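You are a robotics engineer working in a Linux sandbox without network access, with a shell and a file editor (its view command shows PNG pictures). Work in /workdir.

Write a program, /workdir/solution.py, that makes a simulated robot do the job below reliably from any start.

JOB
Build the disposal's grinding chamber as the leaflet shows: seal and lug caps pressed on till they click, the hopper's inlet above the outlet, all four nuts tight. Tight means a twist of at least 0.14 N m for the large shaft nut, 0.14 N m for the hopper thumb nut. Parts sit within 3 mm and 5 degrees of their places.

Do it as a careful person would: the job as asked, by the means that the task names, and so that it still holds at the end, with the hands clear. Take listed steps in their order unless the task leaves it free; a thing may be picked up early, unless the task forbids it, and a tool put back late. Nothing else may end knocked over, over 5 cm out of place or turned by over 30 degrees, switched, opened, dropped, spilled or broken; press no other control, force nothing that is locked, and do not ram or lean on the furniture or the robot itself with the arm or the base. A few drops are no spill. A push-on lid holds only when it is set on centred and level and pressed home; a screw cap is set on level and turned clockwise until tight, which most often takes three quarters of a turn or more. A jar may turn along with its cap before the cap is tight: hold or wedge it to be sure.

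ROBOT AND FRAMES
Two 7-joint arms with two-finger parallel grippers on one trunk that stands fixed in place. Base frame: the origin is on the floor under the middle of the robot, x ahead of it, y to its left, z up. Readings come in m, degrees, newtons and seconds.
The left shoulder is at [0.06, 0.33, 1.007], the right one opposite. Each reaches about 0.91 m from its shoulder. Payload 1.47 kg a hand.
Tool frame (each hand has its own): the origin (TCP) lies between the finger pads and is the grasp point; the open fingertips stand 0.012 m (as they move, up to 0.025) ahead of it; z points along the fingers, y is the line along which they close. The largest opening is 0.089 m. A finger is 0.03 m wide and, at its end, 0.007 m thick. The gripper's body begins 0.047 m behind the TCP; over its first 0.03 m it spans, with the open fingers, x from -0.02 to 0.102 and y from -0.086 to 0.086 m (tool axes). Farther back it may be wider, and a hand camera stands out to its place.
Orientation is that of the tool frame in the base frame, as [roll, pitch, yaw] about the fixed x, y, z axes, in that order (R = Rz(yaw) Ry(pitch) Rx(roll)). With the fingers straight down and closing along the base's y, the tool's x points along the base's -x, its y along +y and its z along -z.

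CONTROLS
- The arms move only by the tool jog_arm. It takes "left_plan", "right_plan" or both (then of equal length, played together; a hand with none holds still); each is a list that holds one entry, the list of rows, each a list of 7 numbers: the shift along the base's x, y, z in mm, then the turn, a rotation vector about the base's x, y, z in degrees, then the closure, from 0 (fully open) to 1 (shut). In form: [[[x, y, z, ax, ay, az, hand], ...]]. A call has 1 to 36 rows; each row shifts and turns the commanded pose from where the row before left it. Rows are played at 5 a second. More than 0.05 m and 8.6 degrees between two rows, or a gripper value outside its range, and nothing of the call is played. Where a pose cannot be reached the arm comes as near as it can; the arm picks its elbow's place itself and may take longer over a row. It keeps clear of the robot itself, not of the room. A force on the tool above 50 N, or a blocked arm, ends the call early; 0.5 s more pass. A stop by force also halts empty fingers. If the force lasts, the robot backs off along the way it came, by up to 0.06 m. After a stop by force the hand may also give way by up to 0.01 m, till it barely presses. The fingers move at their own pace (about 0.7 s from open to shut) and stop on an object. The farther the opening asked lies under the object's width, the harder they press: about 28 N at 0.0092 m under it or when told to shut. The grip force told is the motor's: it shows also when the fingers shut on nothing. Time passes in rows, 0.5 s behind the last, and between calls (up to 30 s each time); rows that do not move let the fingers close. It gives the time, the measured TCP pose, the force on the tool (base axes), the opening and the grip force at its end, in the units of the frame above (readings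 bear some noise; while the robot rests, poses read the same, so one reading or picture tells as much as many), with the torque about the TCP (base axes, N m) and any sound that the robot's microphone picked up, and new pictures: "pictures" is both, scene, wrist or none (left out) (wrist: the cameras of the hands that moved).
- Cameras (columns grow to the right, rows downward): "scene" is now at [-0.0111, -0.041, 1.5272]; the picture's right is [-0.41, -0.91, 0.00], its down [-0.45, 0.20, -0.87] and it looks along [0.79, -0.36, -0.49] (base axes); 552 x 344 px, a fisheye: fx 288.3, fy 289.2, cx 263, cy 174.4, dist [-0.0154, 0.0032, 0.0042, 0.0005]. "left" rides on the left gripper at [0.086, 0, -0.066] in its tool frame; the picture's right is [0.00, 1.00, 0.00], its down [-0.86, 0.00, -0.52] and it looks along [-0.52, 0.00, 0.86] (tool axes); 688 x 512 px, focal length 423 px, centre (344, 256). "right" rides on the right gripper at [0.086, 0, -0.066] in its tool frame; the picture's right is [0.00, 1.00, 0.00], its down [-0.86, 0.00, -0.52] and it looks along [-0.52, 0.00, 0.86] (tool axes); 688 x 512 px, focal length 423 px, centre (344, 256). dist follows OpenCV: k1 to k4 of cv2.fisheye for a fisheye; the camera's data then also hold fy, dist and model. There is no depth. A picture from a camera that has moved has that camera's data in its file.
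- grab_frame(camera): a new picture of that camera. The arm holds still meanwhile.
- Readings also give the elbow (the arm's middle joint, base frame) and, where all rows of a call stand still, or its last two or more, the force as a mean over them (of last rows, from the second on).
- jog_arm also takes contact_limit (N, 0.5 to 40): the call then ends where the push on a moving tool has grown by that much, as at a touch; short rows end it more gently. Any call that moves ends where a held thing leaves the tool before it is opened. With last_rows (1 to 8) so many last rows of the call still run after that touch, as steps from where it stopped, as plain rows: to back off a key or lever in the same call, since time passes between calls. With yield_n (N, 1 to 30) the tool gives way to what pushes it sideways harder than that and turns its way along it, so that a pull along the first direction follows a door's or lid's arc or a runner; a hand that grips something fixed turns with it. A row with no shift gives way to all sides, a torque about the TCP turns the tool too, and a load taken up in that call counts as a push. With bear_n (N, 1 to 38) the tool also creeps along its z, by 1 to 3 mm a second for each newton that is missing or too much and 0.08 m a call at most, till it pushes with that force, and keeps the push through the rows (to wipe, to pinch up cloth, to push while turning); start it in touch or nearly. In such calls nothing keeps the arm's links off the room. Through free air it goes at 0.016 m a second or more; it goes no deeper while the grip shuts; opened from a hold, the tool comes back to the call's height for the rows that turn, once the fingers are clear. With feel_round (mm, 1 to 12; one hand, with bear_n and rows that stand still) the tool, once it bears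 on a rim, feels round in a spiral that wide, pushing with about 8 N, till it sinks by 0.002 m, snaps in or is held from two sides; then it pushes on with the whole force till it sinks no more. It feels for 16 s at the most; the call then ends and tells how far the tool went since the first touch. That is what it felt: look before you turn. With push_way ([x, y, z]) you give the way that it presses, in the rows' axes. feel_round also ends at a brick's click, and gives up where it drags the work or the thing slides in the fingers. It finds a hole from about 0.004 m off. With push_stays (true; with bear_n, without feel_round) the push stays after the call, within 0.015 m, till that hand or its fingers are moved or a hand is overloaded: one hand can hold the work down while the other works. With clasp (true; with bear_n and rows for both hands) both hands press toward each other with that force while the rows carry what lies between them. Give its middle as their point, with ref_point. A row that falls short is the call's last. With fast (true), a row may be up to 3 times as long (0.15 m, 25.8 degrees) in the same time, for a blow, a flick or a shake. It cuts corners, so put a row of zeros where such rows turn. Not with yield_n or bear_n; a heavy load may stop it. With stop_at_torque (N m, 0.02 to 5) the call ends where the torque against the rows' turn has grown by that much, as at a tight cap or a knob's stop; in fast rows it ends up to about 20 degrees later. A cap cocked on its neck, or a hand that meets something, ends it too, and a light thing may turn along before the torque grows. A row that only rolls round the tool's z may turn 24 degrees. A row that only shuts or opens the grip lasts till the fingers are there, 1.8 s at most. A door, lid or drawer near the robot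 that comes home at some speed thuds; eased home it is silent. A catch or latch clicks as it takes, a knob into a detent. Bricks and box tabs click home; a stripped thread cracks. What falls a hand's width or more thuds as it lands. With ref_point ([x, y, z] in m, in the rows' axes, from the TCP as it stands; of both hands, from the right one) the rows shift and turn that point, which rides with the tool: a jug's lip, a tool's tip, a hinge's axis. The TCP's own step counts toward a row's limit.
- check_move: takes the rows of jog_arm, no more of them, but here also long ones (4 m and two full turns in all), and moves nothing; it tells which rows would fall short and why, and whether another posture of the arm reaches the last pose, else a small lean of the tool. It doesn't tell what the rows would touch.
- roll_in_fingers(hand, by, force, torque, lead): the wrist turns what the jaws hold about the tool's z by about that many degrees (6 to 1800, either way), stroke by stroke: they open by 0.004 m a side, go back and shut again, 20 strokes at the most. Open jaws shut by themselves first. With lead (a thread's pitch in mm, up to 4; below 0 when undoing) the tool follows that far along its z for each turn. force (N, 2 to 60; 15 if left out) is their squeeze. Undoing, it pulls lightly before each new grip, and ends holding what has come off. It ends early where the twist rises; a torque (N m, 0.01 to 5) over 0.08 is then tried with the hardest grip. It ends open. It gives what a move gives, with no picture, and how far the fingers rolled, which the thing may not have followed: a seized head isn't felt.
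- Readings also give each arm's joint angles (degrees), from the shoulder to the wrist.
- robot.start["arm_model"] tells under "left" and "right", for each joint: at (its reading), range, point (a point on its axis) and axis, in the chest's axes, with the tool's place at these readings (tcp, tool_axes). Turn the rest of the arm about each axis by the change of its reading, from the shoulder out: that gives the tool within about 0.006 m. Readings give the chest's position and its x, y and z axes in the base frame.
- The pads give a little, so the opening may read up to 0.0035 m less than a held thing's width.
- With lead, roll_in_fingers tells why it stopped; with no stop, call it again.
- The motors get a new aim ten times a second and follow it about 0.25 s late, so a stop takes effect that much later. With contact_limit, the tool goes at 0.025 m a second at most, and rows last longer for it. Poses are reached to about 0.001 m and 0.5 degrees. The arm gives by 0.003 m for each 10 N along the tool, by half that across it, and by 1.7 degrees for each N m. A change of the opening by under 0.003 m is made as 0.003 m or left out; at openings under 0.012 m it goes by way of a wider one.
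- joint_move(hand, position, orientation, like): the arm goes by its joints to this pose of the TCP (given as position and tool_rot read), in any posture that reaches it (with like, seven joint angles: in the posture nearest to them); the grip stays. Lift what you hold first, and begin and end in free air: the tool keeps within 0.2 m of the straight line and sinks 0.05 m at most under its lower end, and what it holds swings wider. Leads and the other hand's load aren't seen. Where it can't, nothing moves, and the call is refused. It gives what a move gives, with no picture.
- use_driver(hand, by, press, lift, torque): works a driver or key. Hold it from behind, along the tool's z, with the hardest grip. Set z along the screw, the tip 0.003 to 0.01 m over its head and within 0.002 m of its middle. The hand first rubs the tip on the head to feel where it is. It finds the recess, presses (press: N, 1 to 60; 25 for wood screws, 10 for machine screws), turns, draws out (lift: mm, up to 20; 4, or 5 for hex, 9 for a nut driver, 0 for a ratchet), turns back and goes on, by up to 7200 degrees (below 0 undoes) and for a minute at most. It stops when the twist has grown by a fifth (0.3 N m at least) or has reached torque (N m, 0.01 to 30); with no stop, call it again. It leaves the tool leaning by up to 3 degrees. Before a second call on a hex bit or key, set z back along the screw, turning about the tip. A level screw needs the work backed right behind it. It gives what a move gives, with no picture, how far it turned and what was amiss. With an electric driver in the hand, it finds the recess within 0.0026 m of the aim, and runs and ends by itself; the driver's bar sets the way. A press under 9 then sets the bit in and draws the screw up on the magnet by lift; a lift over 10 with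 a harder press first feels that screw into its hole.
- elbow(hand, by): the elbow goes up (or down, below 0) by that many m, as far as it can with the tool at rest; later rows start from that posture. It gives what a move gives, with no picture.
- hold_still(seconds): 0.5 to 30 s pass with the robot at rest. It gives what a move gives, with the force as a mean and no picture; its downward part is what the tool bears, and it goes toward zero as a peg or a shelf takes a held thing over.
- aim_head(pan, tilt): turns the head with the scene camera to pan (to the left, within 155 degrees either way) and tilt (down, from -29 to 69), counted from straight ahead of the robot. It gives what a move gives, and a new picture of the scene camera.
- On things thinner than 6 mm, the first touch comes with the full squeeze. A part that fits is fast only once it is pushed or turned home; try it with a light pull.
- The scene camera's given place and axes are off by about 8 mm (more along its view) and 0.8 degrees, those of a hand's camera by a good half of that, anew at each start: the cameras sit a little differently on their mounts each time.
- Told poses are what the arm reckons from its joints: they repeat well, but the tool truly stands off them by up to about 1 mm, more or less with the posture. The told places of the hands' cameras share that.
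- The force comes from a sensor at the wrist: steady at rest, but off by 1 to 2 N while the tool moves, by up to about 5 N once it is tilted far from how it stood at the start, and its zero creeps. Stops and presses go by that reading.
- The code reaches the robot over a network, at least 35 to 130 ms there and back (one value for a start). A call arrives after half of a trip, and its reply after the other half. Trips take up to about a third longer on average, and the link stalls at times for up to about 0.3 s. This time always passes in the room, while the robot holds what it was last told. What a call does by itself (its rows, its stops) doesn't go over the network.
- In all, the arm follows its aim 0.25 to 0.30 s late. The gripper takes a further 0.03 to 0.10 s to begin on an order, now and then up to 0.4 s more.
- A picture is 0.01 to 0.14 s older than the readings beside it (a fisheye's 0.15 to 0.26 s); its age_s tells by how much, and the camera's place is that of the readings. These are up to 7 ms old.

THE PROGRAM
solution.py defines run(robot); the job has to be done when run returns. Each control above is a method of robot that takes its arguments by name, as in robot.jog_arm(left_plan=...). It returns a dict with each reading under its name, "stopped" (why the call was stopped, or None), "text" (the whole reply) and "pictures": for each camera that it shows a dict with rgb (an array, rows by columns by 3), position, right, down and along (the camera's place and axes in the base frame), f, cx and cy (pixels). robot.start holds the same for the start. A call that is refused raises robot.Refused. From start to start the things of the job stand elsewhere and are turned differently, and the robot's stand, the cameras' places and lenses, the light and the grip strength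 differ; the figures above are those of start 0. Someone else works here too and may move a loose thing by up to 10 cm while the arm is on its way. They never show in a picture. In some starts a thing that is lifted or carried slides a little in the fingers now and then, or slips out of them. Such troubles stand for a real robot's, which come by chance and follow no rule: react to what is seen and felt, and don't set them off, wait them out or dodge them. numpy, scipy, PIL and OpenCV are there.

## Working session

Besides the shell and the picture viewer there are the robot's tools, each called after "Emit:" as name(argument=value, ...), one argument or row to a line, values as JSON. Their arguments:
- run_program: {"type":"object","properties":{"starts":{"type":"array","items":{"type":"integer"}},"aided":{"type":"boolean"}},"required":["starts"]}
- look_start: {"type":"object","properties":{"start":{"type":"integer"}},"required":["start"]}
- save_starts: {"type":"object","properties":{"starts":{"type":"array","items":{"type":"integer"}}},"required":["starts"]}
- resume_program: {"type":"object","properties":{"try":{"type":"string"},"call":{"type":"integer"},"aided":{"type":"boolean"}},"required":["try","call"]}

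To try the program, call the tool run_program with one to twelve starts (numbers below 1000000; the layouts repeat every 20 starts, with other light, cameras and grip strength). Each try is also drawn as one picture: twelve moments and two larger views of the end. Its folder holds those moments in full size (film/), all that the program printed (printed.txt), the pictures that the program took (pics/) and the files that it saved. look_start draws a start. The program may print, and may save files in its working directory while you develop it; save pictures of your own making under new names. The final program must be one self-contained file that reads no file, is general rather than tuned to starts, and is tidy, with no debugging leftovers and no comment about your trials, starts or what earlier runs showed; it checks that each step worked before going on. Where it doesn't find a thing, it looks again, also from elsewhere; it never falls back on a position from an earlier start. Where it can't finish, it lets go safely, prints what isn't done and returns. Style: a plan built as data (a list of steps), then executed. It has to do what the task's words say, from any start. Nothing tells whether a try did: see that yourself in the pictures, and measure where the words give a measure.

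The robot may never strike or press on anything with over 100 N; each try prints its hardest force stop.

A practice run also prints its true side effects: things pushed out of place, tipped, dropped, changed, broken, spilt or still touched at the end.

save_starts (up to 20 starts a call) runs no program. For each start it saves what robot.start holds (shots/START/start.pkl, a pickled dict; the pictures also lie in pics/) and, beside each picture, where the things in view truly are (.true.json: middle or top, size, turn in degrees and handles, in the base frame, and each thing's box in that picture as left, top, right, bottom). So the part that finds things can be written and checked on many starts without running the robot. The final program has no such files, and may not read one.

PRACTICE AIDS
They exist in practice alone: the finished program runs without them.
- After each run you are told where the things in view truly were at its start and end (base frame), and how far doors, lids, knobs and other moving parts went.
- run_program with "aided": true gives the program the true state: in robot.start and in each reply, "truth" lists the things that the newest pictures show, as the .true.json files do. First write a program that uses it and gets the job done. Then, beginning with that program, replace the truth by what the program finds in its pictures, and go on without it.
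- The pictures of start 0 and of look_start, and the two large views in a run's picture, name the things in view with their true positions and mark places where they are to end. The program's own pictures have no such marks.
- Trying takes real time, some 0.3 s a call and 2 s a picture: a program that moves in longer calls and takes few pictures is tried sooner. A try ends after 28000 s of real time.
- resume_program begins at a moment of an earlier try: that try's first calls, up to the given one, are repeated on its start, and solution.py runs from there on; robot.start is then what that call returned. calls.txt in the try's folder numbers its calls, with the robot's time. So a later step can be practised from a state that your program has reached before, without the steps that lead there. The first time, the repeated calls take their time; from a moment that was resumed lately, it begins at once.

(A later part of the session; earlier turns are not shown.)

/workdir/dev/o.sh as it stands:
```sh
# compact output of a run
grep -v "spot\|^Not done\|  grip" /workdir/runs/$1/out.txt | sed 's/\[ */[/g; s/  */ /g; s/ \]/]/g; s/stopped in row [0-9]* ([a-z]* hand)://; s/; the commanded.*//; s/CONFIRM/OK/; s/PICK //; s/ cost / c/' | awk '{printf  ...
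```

Emit:
run_program(
  starts=[60,61,62,63,64,65,66,67,68,69,70,71],
  aided=true,
)

```text
start 60: the program ran to its end; ended at 1388 s after 681 calls; force stops 0; side effects: none; picture: runs/035_start60/film.png
truly, at the start (base frame, m): compact disposal motor middle [0.667, -0.132, 0.825], turned -97.0 degrees; shaft spacer middle [0.564, -0.398, 0.749], turned -83.0 degrees; flywheel middle [0.791, -0.464, 0.754], turned -83.0 degrees; swivel lug middle [0.615, -0.339, 0.748], turned -83.0 degrees; swivel lug middle [0.622, -0.395, 0.748], turned -83.0 degrees; grind ring middle [0.773, -0.343, 0.762], turned -83.0 degrees; body gasket middle [0.591, 0.199, 0.756], turned -90.0 degrees; hopper middle [0.744, 0.146, 0.796], turned -90.0 degrees; shaft seal middle [0.557, -0.343, 0.748], turned -83.0 degrees; large shaft nut middle [0.57, -0.454, 0.75], turned -83.0 degrees; lug cap middle [0.628, -0.447, 0.749], turned -83.0 degrees; lug cap middle [0.635, -0.503, 0.749], turned -83.0 degrees; hopper thumb nut middle [0.577, -0.509, 0.75], turned -83.0 degrees; hopper thumb nut middle [0.679, -0.385, 0.75], turned -83.0 degrees; hopper thumb nut middle [0.686, -0.44, 0.75], turned -83.0 degrees; hopper tray middle [0.681, 0.164, 0.746], turned -90.0 degrees
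truly, at the end (base frame, m): compact disposal motor middle [0.66, -0.136, 0.825], turned -98.0 degrees; flywheel middle [0.658, -0.136, 0.89], turned -98.0 degrees; swivel lug middle [0.662, -0.109, 0.889], turned -97.0 degrees; swivel lug middle [0.653, -0.17, 0.889], turned -98.0 degrees; grind ring middle [0.658, -0.136, 0.879], turned -30.0 degrees; hopper middle [0.668, -0.138, 0.922], turned -98.0 degrees; large shaft nut middle [0.659, -0.136, 0.907], turned 39.0 degrees; lug cap middle [0.663, -0.105, 0.899], turned 28.0 degrees; lug cap middle [0.654, -0.166, 0.899], turned 26.0 degrees; hopper thumb nut middle [0.602, -0.209, 0.88], turned -145.0 degrees; hopper thumb nut middle [0.75, -0.149, 0.88], turned -29.0 degrees; hopper thumb nut middle [0.624, -0.051, 0.88], turned 78.0 degrees
While fitting a body gasket: stopped in row 6 (left hand): the held thing left the tool; the commanded pose is now the measured one.
The grinding chamber is built.

start 61: the program ran to its end; ended at 1204 s after 632 calls; force stops 0; side effects: none; picture: runs/035_start61/film.png
truly, at the start (base frame, m): compact disposal motor middle [0.447, -0.023, 0.825], turned -93.0 degrees; shaft spacer middle [0.288, -0.282, 0.749], turned -90.0 degrees; flywheel middle [0.506, -0.375, 0.754], turned -90.0 degrees; swivel lug middle [0.347, -0.229, 0.748], turned -90.0 degrees; swivel lug middle [0.346, -0.285, 0.748], turned -90.0 degrees; grind ring middle [0.502, -0.253, 0.762], turned -90.0 degrees; body gasket middle [0.375, 0.305, 0.756], turned -92.0 degrees; hopper middle [0.525, 0.246, 0.796], turned -92.0 degrees; shaft seal middle [0.289, -0.226, 0.748], turned -90.0 degrees; large shaft nut middle [0.288, -0.338, 0.75], turned -90.0 degrees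; lug cap middle [0.346, -0.338, 0.749], turned -90.0 degrees; lug cap middle [0.346, -0.394, 0.749], turned -90.0 degrees; hopper thumb nut middle [0.288, -0.394, 0.75], turned -90.0 degrees; hopper thumb nut middle [0.404, -0.282, 0.75], turned -90.0 degrees; hopper thumb nut middle [0.404, -0.338, 0.75], turned -90.0 degrees; flywheel tray middle [0.406, -0.31, 0.745], turned -90.0 degrees
truly, at the end (base frame, m): compact disposal motor middle [0.446, -0.023, 0.825], turned -93.0 degrees; flywheel middle [0.445, -0.023, 0.89], turned -93.0 degrees; swivel lug middle [0.447, 0.005, 0.889], turned -93.0 degrees; grind ring middle [0.445, -0.023, 0.879], turned -49.0 degrees; hopper middle [0.454, -0.024, 0.922], turned -94.0 degrees; large shaft nut middle [0.445, -0.023, 0.907], turned 25.0 degrees; lug cap middle [0.447, 0.008, 0.899], turned -2.0 degrees; hopper thumb nut middle [0.394, -0.1, 0.88], turned -164.0 degrees; hopper thumb nut middle [0.404, 0.059, 0.88], turned 53.0 degrees; flywheel tray middle [0.406, -0.31, 0.745], turned -90.0 degrees; hopper tray middle [0.463, 0.267, 0.746], turned -92.0 degrees
The grinding chamber is built.

start 62: the program ran to its end; ended at 1320 s after 686 calls; force stops 0; side effects: none; picture: runs/035_start62/film.png
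truly, at the start (base frame, m): compact disposal motor middle [0.673, 0.006, 0.825], turned -89.0 degrees; shaft spacer middle [0.559, -0.283, 0.749], turned -84.0 degrees; flywheel middle [0.786, -0.352, 0.754], turned -84.0 degrees; swivel lug middle [0.612, -0.225, 0.748], turned -84.0 degrees; swivel lug middle [0.617, -0.281, 0.748], turned -84.0 degrees; grind ring middle [0.769, -0.231, 0.762], turned -84.0 degrees; body gasket middle [0.613, 0.294, 0.756], turned -87.0 degrees; hopper middle [0.768, 0.25, 0.796], turned -87.0 degrees; shaft seal middle [0.554, -0.228, 0.748], turned -84.0 degrees; large shaft nut middle [0.565, -0.339, 0.75], turned -84.0 degrees; lug cap middle [0.623, -0.333, 0.749], turned -84.0 degrees; lug cap middle [0.629, -0.389, 0.749], turned -84.0 degrees; hopper thumb nut middle [0.571, -0.395, 0.75], turned -84.0 degrees; hopper thumb nut middle [0.675, -0.271, 0.75], turned -84.0 degrees; hopper thumb nut middle [0.681, -0.327, 0.75], turned -84.0 degrees; flywheel tray middle [0.68, -0.299, 0.745], turned -84.0 degrees
truly, at the end (base frame, m): compact disposal motor middle [0.666, -0.001, 0.825], turned -90.0 degrees; flywheel middle [0.664, -0.001, 0.89], turned -90.0 degrees; swivel lug middle [0.664, 0.027, 0.889], turned -90.0 degrees; swivel lug middle [0.664, -0.035, 0.889], turned -90.0 degrees; grind ring middle [0.664, -0.001, 0.879], turned -25.0 degrees; hopper middle [0.674, -0.001, 0.922], turned -90.0 degrees; large shaft nut middle [0.665, -0.001, 0.907], turned 15.0 degrees; lug cap middle [0.664, 0.03, 0.899], turned 23.0 degrees; lug cap middle [0.664, -0.032, 0.899], turned 34.0 degrees; hopper thumb nut middle [0.618, -0.08, 0.88], turned -152.0 degrees; hopper thumb nut middle [0.757, -0.001, 0.88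], turned -51.0 degrees; hopper thumb nut middle [0.619, 0.079, 0.88], turned 70.0 degrees
While fitting a shaft spacer: the shaft spacer is no longer where it was.
The grinding chamber is built.

start 63: the program ran to its end; ended at 1303 s after 646 calls; force stops 0; side effects: none; picture: runs/035_start63/film.png
truly, at the start (base frame, m): compact disposal motor middle [0.679, -0.068, 0.825], turned -94.0 degrees; shaft spacer middle [0.573, -0.329, 0.749], turned -88.0 degrees; flywheel middle [0.794, -0.413, 0.754], turned -88.0 degrees; swivel lug middle [0.629, -0.274, 0.748], turned -88.0 degrees; swivel lug middle [0.631, -0.33, 0.748], turned -88.0 degrees; grind ring middle [0.786, -0.291, 0.762], turned -88.0 degrees; body gasket middle [0.642, 0.256, 0.756], turned -96.0 degrees; hopper middle [0.788, 0.187, 0.796], turned -96.0 degrees; shaft seal middle [0.571, -0.273, 0.748], turned -88.0 degrees; large shaft nut middle [0.575, -0.385, 0.75], turned -88.0 degrees; lug cap middle [0.633, -0.383, 0.749], turned -88.0 degrees; lug cap middle [0.635, -0.439, 0.749], turned -88.0 degrees; hopper thumb nut middle [0.577, -0.441, 0.75], turned -88.0 degrees; hopper thumb nut middle [0.689, -0.325, 0.75], turned -88.0 degrees; hopper thumb nut middle [0.691, -0.381, 0.75], turned -88.0 degrees; flywheel tray middle [0.692, -0.353, 0.745], turned -88.0 degrees
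truly, at the end (base frame, m): compact disposal motor middle [0.678, -0.068, 0.825], turned -98.0 degrees; flywheel middle [0.676, -0.068, 0.89], turned -99.0 degrees; swivel lug middle [0.679, -0.041, 0.889], turned -99.0 degrees; swivel lug middle [0.67, -0.102, 0.889], turned -99.0 degrees; grind ring middle [0.676, -0.068, 0.879], turned -22.0 degrees; hopper middle [0.685, -0.069, 0.922], turned -98.0 degrees; large shaft nut middle [0.676, -0.068, 0.907], turned 8.0 degrees; lug cap middle [0.681, -0.038, 0.899], turned 25.0 degrees; lug cap middle [0.671, -0.099, 0.899], turned 21.0 degrees; hopper thumb nut middle [0.767, -0.081, 0.88], turned -59.0 degrees
The grinding chamber is built.

start 64: the program ran to its end; ended at 1537 s after 733 calls; force stops 0; side effects: none; picture: runs/035_start64/film.png
truly, at the start (base frame, m): compact disposal motor middle [0.673, -0.077, 0.825], turned 103.0 degrees; shaft spacer middle [0.617, -0.321, 0.749], turned -97.0 degrees; flywheel middle [0.822, -0.438, 0.754], turned -97.0 degrees; swivel lug middle [0.681, -0.276, 0.748], turned -97.0 degrees; swivel lug middle [0.674, -0.332, 0.748], turned -97.0 degrees; grind ring middle [0.833, -0.317, 0.762], turned -97.0 degrees; body gasket middle [0.66, 0.238, 0.756], turned -93.0 degrees; hopper middle [0.81, 0.176, 0.796], turned -93.0 degrees; shaft seal middle [0.623, -0.266, 0.748], turned -97.0 degrees; large shaft nut middle [0.61, -0.377, 0.75], turned -97.0 degrees; lug cap middle [0.668, -0.384, 0.749], turned -97.0 degrees; lug cap middle [0.661, -0.439, 0.749], turned -97.0 degrees; hopper thumb nut middle [0.604, -0.433, 0.75], turned -97.0 degrees; hopper thumb nut middle [0.732, -0.335, 0.75], turned -97.0 degrees; hopper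 thumb nut middle [0.725, -0.391, 0.75], turned -97.0 degrees
truly, at the end (base frame, m): compact disposal motor middle [0.672, -0.077, 0.825], turned 102.0 degrees; flywheel middle [0.673, -0.077, 0.89], turned -76.0 degrees; swivel lug middle [0.68, -0.104, 0.889], turned 104.0 degrees; swivel lug middle [0.665, -0.043, 0.889], turned 105.0 degrees; grind ring middle [0.673, -0.077, 0.879], turned -100.0 degrees; hopper middle [0.666, -0.079, 0.922], turned 103.0 degrees; large shaft nut middle [0.674, -0.076, 0.907], turned 2.0 degrees; lug cap middle [0.666, -0.047, 0.899], turned -142.0 degrees
While fitting a shaft seal: stopped in row 1 (right hand): the held thing left the tool; the commanded pose is now the measured one.
While fitting a swivel lug: the swivel lug is no longer where it was.
The grinding chamber is built.

start 65: the program ran to its end; ended at 1398 s after 666 calls; force stops 0; side effects: none; picture: runs/035_start65/film.png
truly, at the start (base frame, m): compact disposal motor middle [0.618, -0.117, 0.825], turned -8.0 degrees; shaft spacer middle [0.567, -0.393, 0.749], turned -85.0 degrees; flywheel middle [0.793, -0.464, 0.754], turned -85.0 degrees; swivel lug middle [0.62, -0.335, 0.748], turned -85.0 degrees; swivel lug middle [0.625, -0.391, 0.748], turned -85.0 degrees; grind ring middle [0.777, -0.343, 0.762], turned -85.0 degrees; body gasket middle [0.621, 0.194, 0.756], turned -94.0 degrees; hopper middle [0.769, 0.13, 0.796], turned -94.0 degrees; shaft seal middle [0.562, -0.337, 0.748], turned -85.0 degrees; large shaft nut middle [0.572, -0.448, 0.75], turned -85.0 degrees; lug cap middle [0.63, -0.443, 0.749], turned -85.0 degrees; lug cap middle [0.635, -0.499, 0.749], turned -85.0 degrees; hopper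 thumb nut middle [0.578, -0.504, 0.75], turned -85.0 degrees; hopper thumb nut middle [0.683, -0.382, 0.75], turned -85.0 degrees; hopper thumb nut middle [0.688, -0.437, 0.75], turned -85.0 degrees; flywheel tray middle [0.687, -0.409, 0.745], turned -85.0 degrees
truly, at the end (base frame, m): compact disposal motor middle [0.618, -0.117, 0.825], turned -8.0 degrees; flywheel middle [0.617, -0.118, 0.89], turned -7.0 degrees; swivel lug middle [0.59, -0.114, 0.889], turned -6.0 degrees; grind ring middle [0.618, -0.119, 0.879], turned -63.0 degrees; hopper middle [0.62, -0.11, 0.922], turned -8.0 degrees; large shaft nut middle [0.618, -0.118, 0.907], turned 19.0 degrees; lug cap middle [0.587, -0.114, 0.899], turned -62.0 degrees; lug cap middle [0.648, -0.122, 0.899], turned -64.0 degrees; hopper thumb nut middle [0.63, -0.027, 0.88], turned 50.0 degrees
The grinding chamber is built.

start 66: the program ran to its end; ended at 1281 s after 584 calls; force stops 0; side effects: none; picture: runs/035_start66/film.png
truly, at the start (base frame, m): compact disposal motor middle [0.519, -0.472, 0.825], turned -54.0 degrees; shaft spacer middle [0.277, -0.572, 0.749], turned -134.0 degrees; flywheel middle [0.371, -0.79, 0.754], turned -134.0 degrees; swivel lug middle [0.355, -0.575, 0.748], turned -134.0 degrees; swivel lug middle [0.317, -0.615, 0.748], turned -134.0 degrees; grind ring middle [0.452, -0.699, 0.762], turned -134.0 degrees; body gasket middle [0.713, -0.236, 0.756], turned -127.0 degrees; hopper middle [0.804, -0.37, 0.796], turned -127.0 degrees; shaft seal middle [0.316, -0.532, 0.748], turned -134.0 degrees; large shaft nut middle [0.238, -0.613, 0.75], turned -134.0 degrees; lug cap middle [0.28, -0.653, 0.749], turned -134.0 degrees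; lug cap middle [0.242, -0.693, 0.749], turned -134.0 degrees; hopper thumb nut middle [0.2, -0.653, 0.75], turned -134.0 degrees; hopper thumb nut middle [0.361, -0.653, 0.75], turned -134.0 degrees; hopper thumb nut middle [0.322, -0.693, 0.75], turned -134.0 degrees; flywheel tray middle [0.343, -0.674, 0.745], turned -134.0 degrees
truly, at the end (base frame, m): compact disposal motor middle [0.519, -0.472, 0.825], turned -54.0 degrees; body gasket middle [0.518, -0.471, 0.865], turned -135.0 degrees; hopper middle [0.524, -0.467, 0.922], turned -53.0 degrees
The grinding chamber is built.

start 67: the program ran to its end; ended at 1299 s after 663 calls; force stops 0; side effects: none; picture: runs/035_start67/film.png
truly, at the start (base frame, m): compact disposal motor middle [0.612, -0.135, 0.825], turned 9.0 degrees; shaft spacer middle [0.578, -0.387, 0.749], turned -90.0 degrees; flywheel middle [0.796, -0.48, 0.754], turned -90.0 degrees; swivel lug middle [0.636, -0.335, 0.748], turned -90.0 degrees; swivel lug middle [0.636, -0.391, 0.748], turned -90.0 degrees; grind ring middle [0.792, -0.358, 0.762], turned -90.0 degrees; body gasket middle [0.598, 0.184, 0.756], turned -90.0 degrees; hopper middle [0.751, 0.131, 0.796], turned -90.0 degrees; shaft seal middle [0.578, -0.331, 0.748], turned -90.0 degrees; large shaft nut middle [0.578, -0.443, 0.75], turned -90.0 degrees; lug cap middle [0.636, -0.444, 0.749], turned -90.0 degrees; lug cap middle [0.636, -0.5, 0.749], turned -90.0 degrees; hopper thumb nut middle [0.578, -0.499, 0.75], turned -90.0 degrees; hopper thumb nut middle [0.694, -0.388, 0.75], turned -90.0 degrees; hopper thumb nut middle [0.694, -0.444, 0.75], turned -90.0 degrees; hopper tray middle [0.688, 0.149, 0.746],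 turned -90.0 degrees
truly, at the end (base frame, m): compact disposal motor middle [0.612, -0.135, 0.825], turned 9.0 degrees; flywheel middle [0.612, -0.136, 0.89], turned 9.0 degrees; swivel lug middle [0.585, -0.14, 0.889], turned 9.0 degrees; grind ring middle [0.613, -0.136, 0.879], turned -51.0 degrees; hopper middle [0.611, -0.127, 0.922], turned 10.0 degrees; large shaft nut middle [0.612, -0.136, 0.907], turned 13.0 degrees; lug cap middle [0.581, -0.141, 0.899], turned -50.0 degrees; lug cap middle [0.643, -0.131, 0.899], turned -51.0 degrees; hopper thumb nut middle [0.597, -0.045, 0.88], turned 61.0 degrees
While fitting a flywheel: the fingers don't get round the flywheel.
The grinding chamber is built.

start 68: the program ran to its end; ended at 1460 s after 732 calls; force stops 0; side effects: none; picture: runs/035_start68/film.png
truly, at the start (base frame, m): compact disposal motor middle [0.454, -0.006, 0.825], turned -92.0 degrees; shaft spacer middle [0.313, -0.3, 0.749], turned -89.0 degrees; flywheel middle [0.54, -0.394, 0.754], turned 90.0 degrees; swivel lug middle [0.37, -0.246, 0.748], turned -89.0 degrees; swivel lug middle [0.371, -0.302, 0.748], turned -89.0 degrees; grind ring middle [0.526, -0.265, 0.762], turned -89.0 degrees; body gasket middle [0.359, 0.311, 0.756], turned -97.0 degrees; hopper middle [0.505, 0.241, 0.796], turned -97.0 degrees; shaft seal middle [0.312, -0.244, 0.748], turned -89.0 degrees; large shaft nut middle [0.314, -0.356, 0.75], turned -89.0 degrees; lug cap middle [0.372, -0.354, 0.749], turned -89.0 degrees; lug cap middle [0.374, -0.41, 0.749], turned -89.0 degrees; hopper thumb nut middle [0.316, -0.412, 0.75], turned -89.0 degrees; hopper thumb nut middle [0.429, -0.297, 0.75], turned -89.0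 degrees; hopper thumb nut middle [0.43, -0.353, 0.75], turned -89.0 degrees; flywheel tray middle [0.432, -0.325, 0.745], turned -89.0 degrees
truly, at the end (base frame, m): compact disposal motor middle [0.454, -0.006, 0.825], turned -92.0 degrees; flywheel middle [0.453, -0.005, 0.89], turned 87.0 degrees; swivel lug middle [0.454, 0.022, 0.889], turned -90.0 degrees; grind ring middle [0.452, -0.005, 0.879], turned -46.0 degrees; hopper middle [0.461, -0.006, 0.922], turned -92.0 degrees; large shaft nut middle [0.453, -0.006, 0.907], turned 33.0 degrees; lug cap middle [0.454, 0.026, 0.899], turned 3.0 degrees; hopper thumb nut middle [0.404, -0.084, 0.88], turned -160.0 degrees; hopper thumb nut middle [0.409, 0.076, 0.88], turned 64.0 degrees; flywheel tray middle [0.432, -0.325, 0.745], turned -89.0 degrees; hopper tray middle [0.444, 0.266, 0.746], turned -97.0 degrees
While fitting a shaft spacer: the shaft spacer has slid in the fingers.
While fitting a shaft nut: the shaft nut has slid in the fingers.
While fitting a lug cap: it does not click.
The grinding chamber is built.

start 69: the program ran to its end; ended at 1335 s after 692 calls; force stops 0; side effects: none; picture: runs/035_start69/film.png
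truly, at the start (base frame, m): compact disposal motor middle [0.733, -0.108, 0.825], turned -85.0 degrees; shaft spacer middle [0.601, -0.413, 0.749], turned -83.0 degrees; flywheel middle [0.828, -0.479, 0.754], turned -83.0 degrees; swivel lug middle [0.653, -0.354, 0.748], turned -83.0 degrees; swivel lug middle [0.659, -0.41, 0.748], turned -83.0 degrees; grind ring middle [0.811, -0.359, 0.762], turned -83.0 degrees; body gasket middle [0.645, 0.191, 0.756], turned -89.0 degrees; hopper middle [0.799, 0.142, 0.796], turned -89.0 degrees; shaft seal middle [0.595, -0.357, 0.748], turned -83.0 degrees; large shaft nut middle [0.608, -0.468, 0.75], turned -83.0 degrees; lug cap middle [0.665, -0.462, 0.749], turned -83.0 degrees; lug cap middle [0.672, -0.518, 0.749], turned -83.0 degrees; hopper thumb nut middle [0.614, -0.524, 0.75], turned -83.0 degrees; hopper thumb nut middle [0.717, -0.4, 0.75], turned -83.0 degrees; hopper thumb nut middle [0.723, -0.455, 0.75], turned -83.0 degrees; flywheel tray middle [0.722, -0.427, 0.745], turned -83.0 degrees
truly, at the end (base frame, m): compact disposal motor middle [0.729, -0.108, 0.825], turned -81.0 degrees; flywheel middle [0.727, -0.109, 0.89], turned -81.0 degrees; swivel lug middle [0.722, -0.082, 0.889], turned -86.0 degrees; grind ring middle [0.728, -0.109, 0.879], turned -59.0 degrees; hopper middle [0.737, -0.108, 0.922], turned -81.0 degrees; large shaft nut middle [0.728, -0.109, 0.907], turned 19.0 degrees; lug cap middle [0.722, -0.078, 0.899], turned -133.0 degrees; lug cap middle [0.733, -0.139, 0.899], turned -137.0 degrees
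The grinding chamber is built.

start 70: the program ran to its end; ended at 1343 s after 666 calls; force stops 0; side effects: none; picture: runs/035_start70/film.png
truly, at the start (base frame, m): compact disposal motor middle [0.688, -0.076, 0.825], turned -96.0 degrees; shaft spacer middle [0.564, -0.309, 0.749], turned -92.0 degrees; flywheel middle [0.779, -0.408, 0.754], turned -92.0 degrees; swivel lug middle [0.624, -0.259, 0.748], turned -92.0 degrees; swivel lug middle [0.622, -0.315, 0.748], turned -92.0 degrees; grind ring middle [0.779, -0.286, 0.762], turned -92.0 degrees; body gasket middle [0.62, 0.23, 0.756], turned -85.0 degrees; hopper middle [0.777, 0.19, 0.796], turned -85.0 degrees; shaft seal middle [0.566, -0.253, 0.748], turned -92.0 degrees; large shaft nut middle [0.562, -0.365, 0.75], turned -92.0 degrees; lug cap middle [0.62, -0.367, 0.749], turned -92.0 degrees; lug cap middle [0.618, -0.423, 0.749], turned -92.0 degrees; hopper thumb nut middle [0.56, -0.421, 0.75], turned -92.0 degrees; hopper thumb nut middle [0.68, -0.313, 0.75], turned -92.0 degrees; hopper thumb nut middle [0.678, -0.369, 0.75], turned -92.0 degrees
truly, at the end (base frame, m): compact disposal motor middle [0.683, -0.081, 0.825], turned -96.0 degrees; flywheel middle [0.681, -0.08, 0.89], turned -96.0 degrees; swivel lug middle [0.684, -0.053, 0.889], turned -95.0 degrees; swivel lug middle [0.677, -0.114, 0.889], turned -97.0 degrees; grind ring middle [0.681, -0.081, 0.879], turned -38.0 degrees; hopper middle [0.691, -0.082, 0.922], turned -96.0 degrees; large shaft nut middle [0.682, -0.081, 0.907], turned 1.0 degrees; lug cap middle [0.685, -0.05, 0.899], turned 24.0 degrees; lug cap middle [0.678, -0.111, 0.899], turned 21.0 degrees; hopper thumb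 nut middle [0.628, -0.155, 0.88], turned -168.0 degrees; hopper thumb nut middle [0.773, -0.09, 0.88], turned -55.0 degrees; hopper thumb nut middle [0.644, 0.003, 0.88], turned 61.0 degrees
The grinding chamber is built.

start 71: the program ran to its end; ended at 1319 s after 670 calls; force stops 0; side effects: none; picture: runs/035_start71/film.png
truly, at the start (base frame, m): compact disposal motor middle [0.663, -0.014, 0.825], turned -107.0 degrees; shaft spacer middle [0.564, -0.311, 0.749], turned -92.0 degrees; flywheel middle [0.783, -0.422, 0.754], turned -149.0 degrees; swivel lug middle [0.624, -0.261, 0.748], turned -92.0 degrees; swivel lug middle [0.622, -0.317, 0.748], turned -92.0 degrees; grind ring middle [0.779, -0.289, 0.762], turned -92.0 degrees; body gasket middle [0.594, 0.289, 0.756], turned -88.0 degrees; hopper middle [0.748, 0.24, 0.796], turned -88.0 degrees; shaft seal middle [0.566, -0.255, 0.748], turned -92.0 degrees; large shaft nut middle [0.562, -0.367, 0.75], turned -92.0 degrees; lug cap middle [0.62, -0.369, 0.749], turned -92.0 degrees; lug cap middle [0.618, -0.425, 0.749], turned -92.0 degrees; hopper thumb nut middle [0.56, -0.423, 0.75], turned -92.0 degrees; hopper thumb nut middle [0.68, -0.315, 0.75], turned -92.0 degrees; hopper thumb nut middle [0.678, -0.371, 0.75], turned -92.0 degrees; flywheel tray middle [0.681, -0.344, 0.745], turned -92.0 degrees
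truly, at the end (base frame, m): compact disposal motor middle [0.658, -0.018, 0.825], turned -106.0 degrees; flywheel middle [0.656, -0.018, 0.89], turned -106.0 degrees; swivel lug middle [0.663, 0.008, 0.889], turned -105.0 degrees; swivel lug middle [0.646, -0.051, 0.889], turned -106.0 degrees; grind ring middle [0.656, -0.018, 0.879], turned -48.0 degrees; hopper middle [0.666, -0.02, 0.922], turned -105.0 degrees; large shaft nut middle [0.656, -0.018, 0.907], turned 19.0 degrees; lug cap middle [0.664, 0.012, 0.899], turned 19.0 degrees; lug cap middle [0.647, -0.048, 0.899], turned 12.0 degrees; hopper thumb nut middle [0.591, -0.082, 0.88], turned -178.0 degrees; hopper thumb nut middle [0.745, -0.043, 0.88], turned -69.0 degrees; hopper thumb nut middle [0.633, 0.071, 0.88], turned 50.0 degrees
The grinding chamber is built.
```

```bash
cd /workdir/dev; ls; ls ../runs | tail -15; sh o.sh 035_start69 | tail -60
```

```text
ba.py
base.py
blk.py
build.py
calls.py
e1.py
ed.py
eng.py
exp.py
g2.py
g3.py
g4.py
g5.py
gdata.py
geo2.py
gf.py
gt.py
gv.py
head.py
kin.py
lay.py
lib.py
m1.py
m2.py
m3.py
m4.py
m5.py
mock.py
mont.py
o.sh
ortho.py
pp.sh
res.py
sl.py
sv.py
t1.py
t2.py
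t3.py
t4.py
t5.py
t6.py
t7.py
t8.py
t_kin.py
tr.py
x_gask.py
x_log.py
x_push.py
x_survey.py
034_start52
034_start57
034_start59
035_start60
035_start61
035_start62
035_start63
035_start64
035_start65
035_start66
035_start67
035_start68
035_start69
035_start70
035_start71

#0@0 CAL right [3.85 1.4 -3.05] [0.07 -0.46 0.33] [732.75 -107.7 860.41] -85.26 0.74
#1@25 SURVEY 12 of 12 nut0.98 spacer0.96 seal0.94 nut0.94 nut0.91 nut0.91 lug0.90 lug0.90 ring0.86 flywheel0.85 cap0.81 cap0.80; SURVEY 12 of 12 nut0.90 nut0.87 nut0.86 seal0.85 flywheel0.85 lug0.84 spacer0.83 nut0.79 lug0.78 ring0.78 cap0.74 cap0.69
#2@35 CAL left [0.13 0.13 6.71] [0.18 -0.27 -0.49] [645.16 190.19 752.53] -0.0 0.88; SURVEY 2 of 2 gasket0.95 hopper0.79; SURVEY 2 of 2 gasket0.87 hopper0.77
#3@83 DRAW [-111. -31. 0.] 8.0; track motor [-0.1 -0.1 0.] 0.1 0.83; motor [-107.7 -28.3 -0.] -79.0
#4@100 shaft seal right c0.5 lean 0 az 0 171.2; firm [0. 0. 0.] 0.0 0.76; firm [-0.2 0.3 -0.] 0.2 0.88; firm [-0. 0.2 0.] 0.2 0.82; track motor [-0.2 -1.3 -0.6] -0.0 0.75; down [-0.1 -0. 1.1] 1; press 0 True 10.6 1; track motor [-0.1 -0. 0.2] 0.0 0.76; OK [0. -0.1 0.6] 0.0 0.93
#5@133 shaft spacer right c0.1 lean 0 az -30 222.2; firm [0. 0. 0.] 0.0 0.85; firm [-0.5 0.1 -0.] 2.0 0.81; firm [-0.1 0.2 -0.] 2.6 0.8; track motor [0.1 0.2 -0.1] 0.0 0.75; down [0.1 -0.5 26.9] 0; again [0.2 -0.5 27.] 0; FELT [-1.1 -0.2 0.] [0.3 0. 0.8]; track motor [-0. -0.1 0.1] 0.0 0.77; OK [-0.2 0.2 -0.1] 0.0 0.83
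#6@165 flywheel right c23.2 lean 20 az -39 264.9; firm [0. 0. 0.] 0.0 0.92; firm [0.1 -0.3 -0.2] 0.2 0.91; firm [0.4 -0.2 0.] 0.1 0.94; track motor [0.1 -0.1 0.2] 0.0 0.88; down [-0. -0.2 0.8] -2; track motor [-0.3 -0.1 -0.1] 0.0 0.83; OK [0.2 0.1 1.] 0.1 0.9
#7@194 shaft nut right c1.2 lean 0 az -30 304.7; firm [0. 0. 0.] 0.0 0.89; firm [-0.1 0.2 0.] 0.1 0.94; firm [0.2 0.3 0.] 0.1 0.92; track motor [0.3 0.5 -0.1] -0.2 0.78; down [-0.1 -0.2 7.4] 0
.........[0.3 M0.02 F1]{2 5 9 9 14 18 21 } stroke 114; track motor [-0. 0.1 -0.1] -0.0 0.78; OK [0.2 -0. -0.] 0.0 0.92
#8@243 swivel lug right c3.2 lean 0 az -83 434.1; firm [0. 0. 0.] 0.0 0.81; firm [0. -0. 0.] 0.1 0.85; firm [-0. -0.1 0.] 0.2 0.81; track flywheel [-0.3 -0.5 0.8] 0.1 0.92; down [0.7 0.1 -1.] 3; track flywheel [0.2 -0.4 -0.1] -0.9 0.89; OK [0.3 0.3 -1.] 0.0 0.97
#9@272 swivel lug right c3.0 lean 0 az -81 470.4; firm [0. 0. 0.] 0.0 0.8; firm [-0.3 0.2 -0.] 0.1 0.89; firm [0.3 -0.1 0.] 0.3 0.83; track flywheel [0.1 -0.4 0.1] 0.4 0.86; down [-0. 0.3 -0.8] 0; track flywheel [-0.3 -0.1 -0.] 0.9 0.89; OK [0. 0.1 -0.4] -1.5 0.9
#10@301 lug cap right c2.2 lean 0 az -30 506.7; firm [0. 0. 0.] 0.0 0.83; firm [0.6 0.2 0.] 0.0 0.81; firm [-0.2 0.1 -0.] 0.2 0.87; track flywheel [0.2 0.3 0.2] -0.3 0.89; down [0.1 0.9 1.6] 0; press 0 True -0.3 2; track flywheel [0. -0.2 -0.] -2.3 0.92; OK [-0.2 0. -0.2] 0.0 0.84
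#11@331 lug cap right c2.3 lean 0 az -30 545.5; firm [0. 0. 0.] 0.0 0.8; firm [0.2 -0.2 -0.] 0.1 0.87; firm [0. 0. -0.] 0.2 0.86; track flywheel [-0.2 -0.6 0.] 0.3 0.88; down [0.5 1. 2.5] 0; press 0 True 0.0 1; track flywheel [-0.2 0.6 0.1] 2.7 0.89; OK [-0.3 -0.1 0.2] 0.0 0.82
#12@361 track motor [-0.3 0.2 -0.] 0.1 0.85; track flywheel [0.2 0.9 -0.1] -0.5 0.92; askew [0.6 3.8 0.1]; track motor [-0.1 0.3 -0.1] 0.0 0.83; track flywheel [0. -0.1 -0.] -0.2 0.93; askew [0.4 -1.8 0.3]
#13@378 grind ring right c5.6 lean 0 az -60 610.4; firm [0. 0. 0.] 0.0 0.76; firm [-0. -0.1 0.4] 0.2 0.85; firm [-0.1 -0. 0.7] 0.5 0.88; track motor [0.6 -0.9 0.5] -0.0 0.79; down [-0.1 -0.1 -0.5] -2; track motor [-0.1 -0.4 -0.1] 0.0 0.78; OK [0.4 0. 0.1] -0.0 0.85
#14@406 track ring [-0.6 1. 0.5] 0.0 0.68
body gasket left c7.7 lean 0 az -15 661.5; firm [0. 0. 0.] 0.0 0.61; firm [0.3 0.1 0.2] 0.0 0.67; firm [0.1 -0.8 -0.4] 0.1 0.68; down [0.7 -0.5 35.2] 0; track ring [-0.3 -0.2 0.2] 0.0 0.57; OK [-0.5 -1.4 1.2] -0.0 1.3 0.84
#15@441 track motor [-1.2 -0. 1.2] -0.0 0.79
hopper left c25.2 lean 15 az -44 702.8; firm [0. 0. 0.] 0.0 0.78; firm [0.2 -0.1 0.6] 0.1 0.77; firm [0.2 0.1 0.2] 0.2 0.79; down [0.6 -0.3 0.4] -2; track motor [-0.1 0.2 0.2] -0.1 0.59; OK [0.4 -0.7 -0.2] 0.2 0.8
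#16@474 track motor [1.6 1.1 -1.2] -0.1 0.69
thumb nut right c7.4 lean 0 az -30 753.9; firm [0. 0. 0.] 0.0 0.86; firm [0.2 0.1 0.] 0.1 0.85; firm [0.7 -0.1 -0.] 0.1 0.86; down [-0. -0.2 5.8] 0
..............[0.2 M0.00 F1]{10 15 20 } stroke 72; track motor [-0.1 -0.2 -0.2] 0.1 0.78; OK [0.5 0.1 0.7] 0.0 0.91
#17@531 track motor [-0.9 -0.6 -0.] -0.1 0.78
thumb nut right c6.0 lean 0 az -30 920.0; firm [0. 0. 0.] 0.0 0.88; firm [0.2 -0. -0.] 0.0 0.88; firm [-0.6 0.5 -0.] 0.1 0.83; down [0.7 -0.3 5.3] 0
..............[-0.3 M0.01 F1]{5 7 5 4 5 8 9 11 18 20 19 25 } stroke 72; track motor [-0.3 -0.1 -0.2] -0.2 0.63; OK [-0.2 0.2 0.7] 0.0 0.89
#18@596 track motor [0.3 -0.4 0.6] 0.5 0.78
thumb nut right c5.9 lean 0 az -45 1099.5; firm [0. 0. 0.] 0.0 0.84; firm [-0.2 0.2 0.] 0.1 0.92; firm [1. -0. 0.] 0.1 0.77; down [-0.3 -0.6 12.1] -1; again [-0.3 -0.9 11.6] -2; FELT [-0.3 -1.4 6.] [0.5 -0.7 -1.]
..........[0.4 M-0.05 F0]{11 12 9 15 17 20 24 } stroke 68; track motor [-0.5 -0.3 0.1] -0.1 0.71; OK [-0.2 -0.5 0.3] -0.0 0.89
#19@655 RETURN [109. 30.2 -0.] -78.9; lean right 61 10 1.0; touch [-0.8 -1.6 0.5] 0/0 -10/2 -21/3 -16/1 -25/3 -15/-1 -14/-3 -21/3 -14/-0 -23/2 -17/-2 -15/-1 -25/2 -15/-2 -15/-1 -15/-1 -16/-1 -20/0 -14/-2 -12/-4 -14/-2 -16/1 -15/-0 -16/-0 back [-3. -0.9 -0.8] -80.6
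#20@690 The grinding chamber is built.
```

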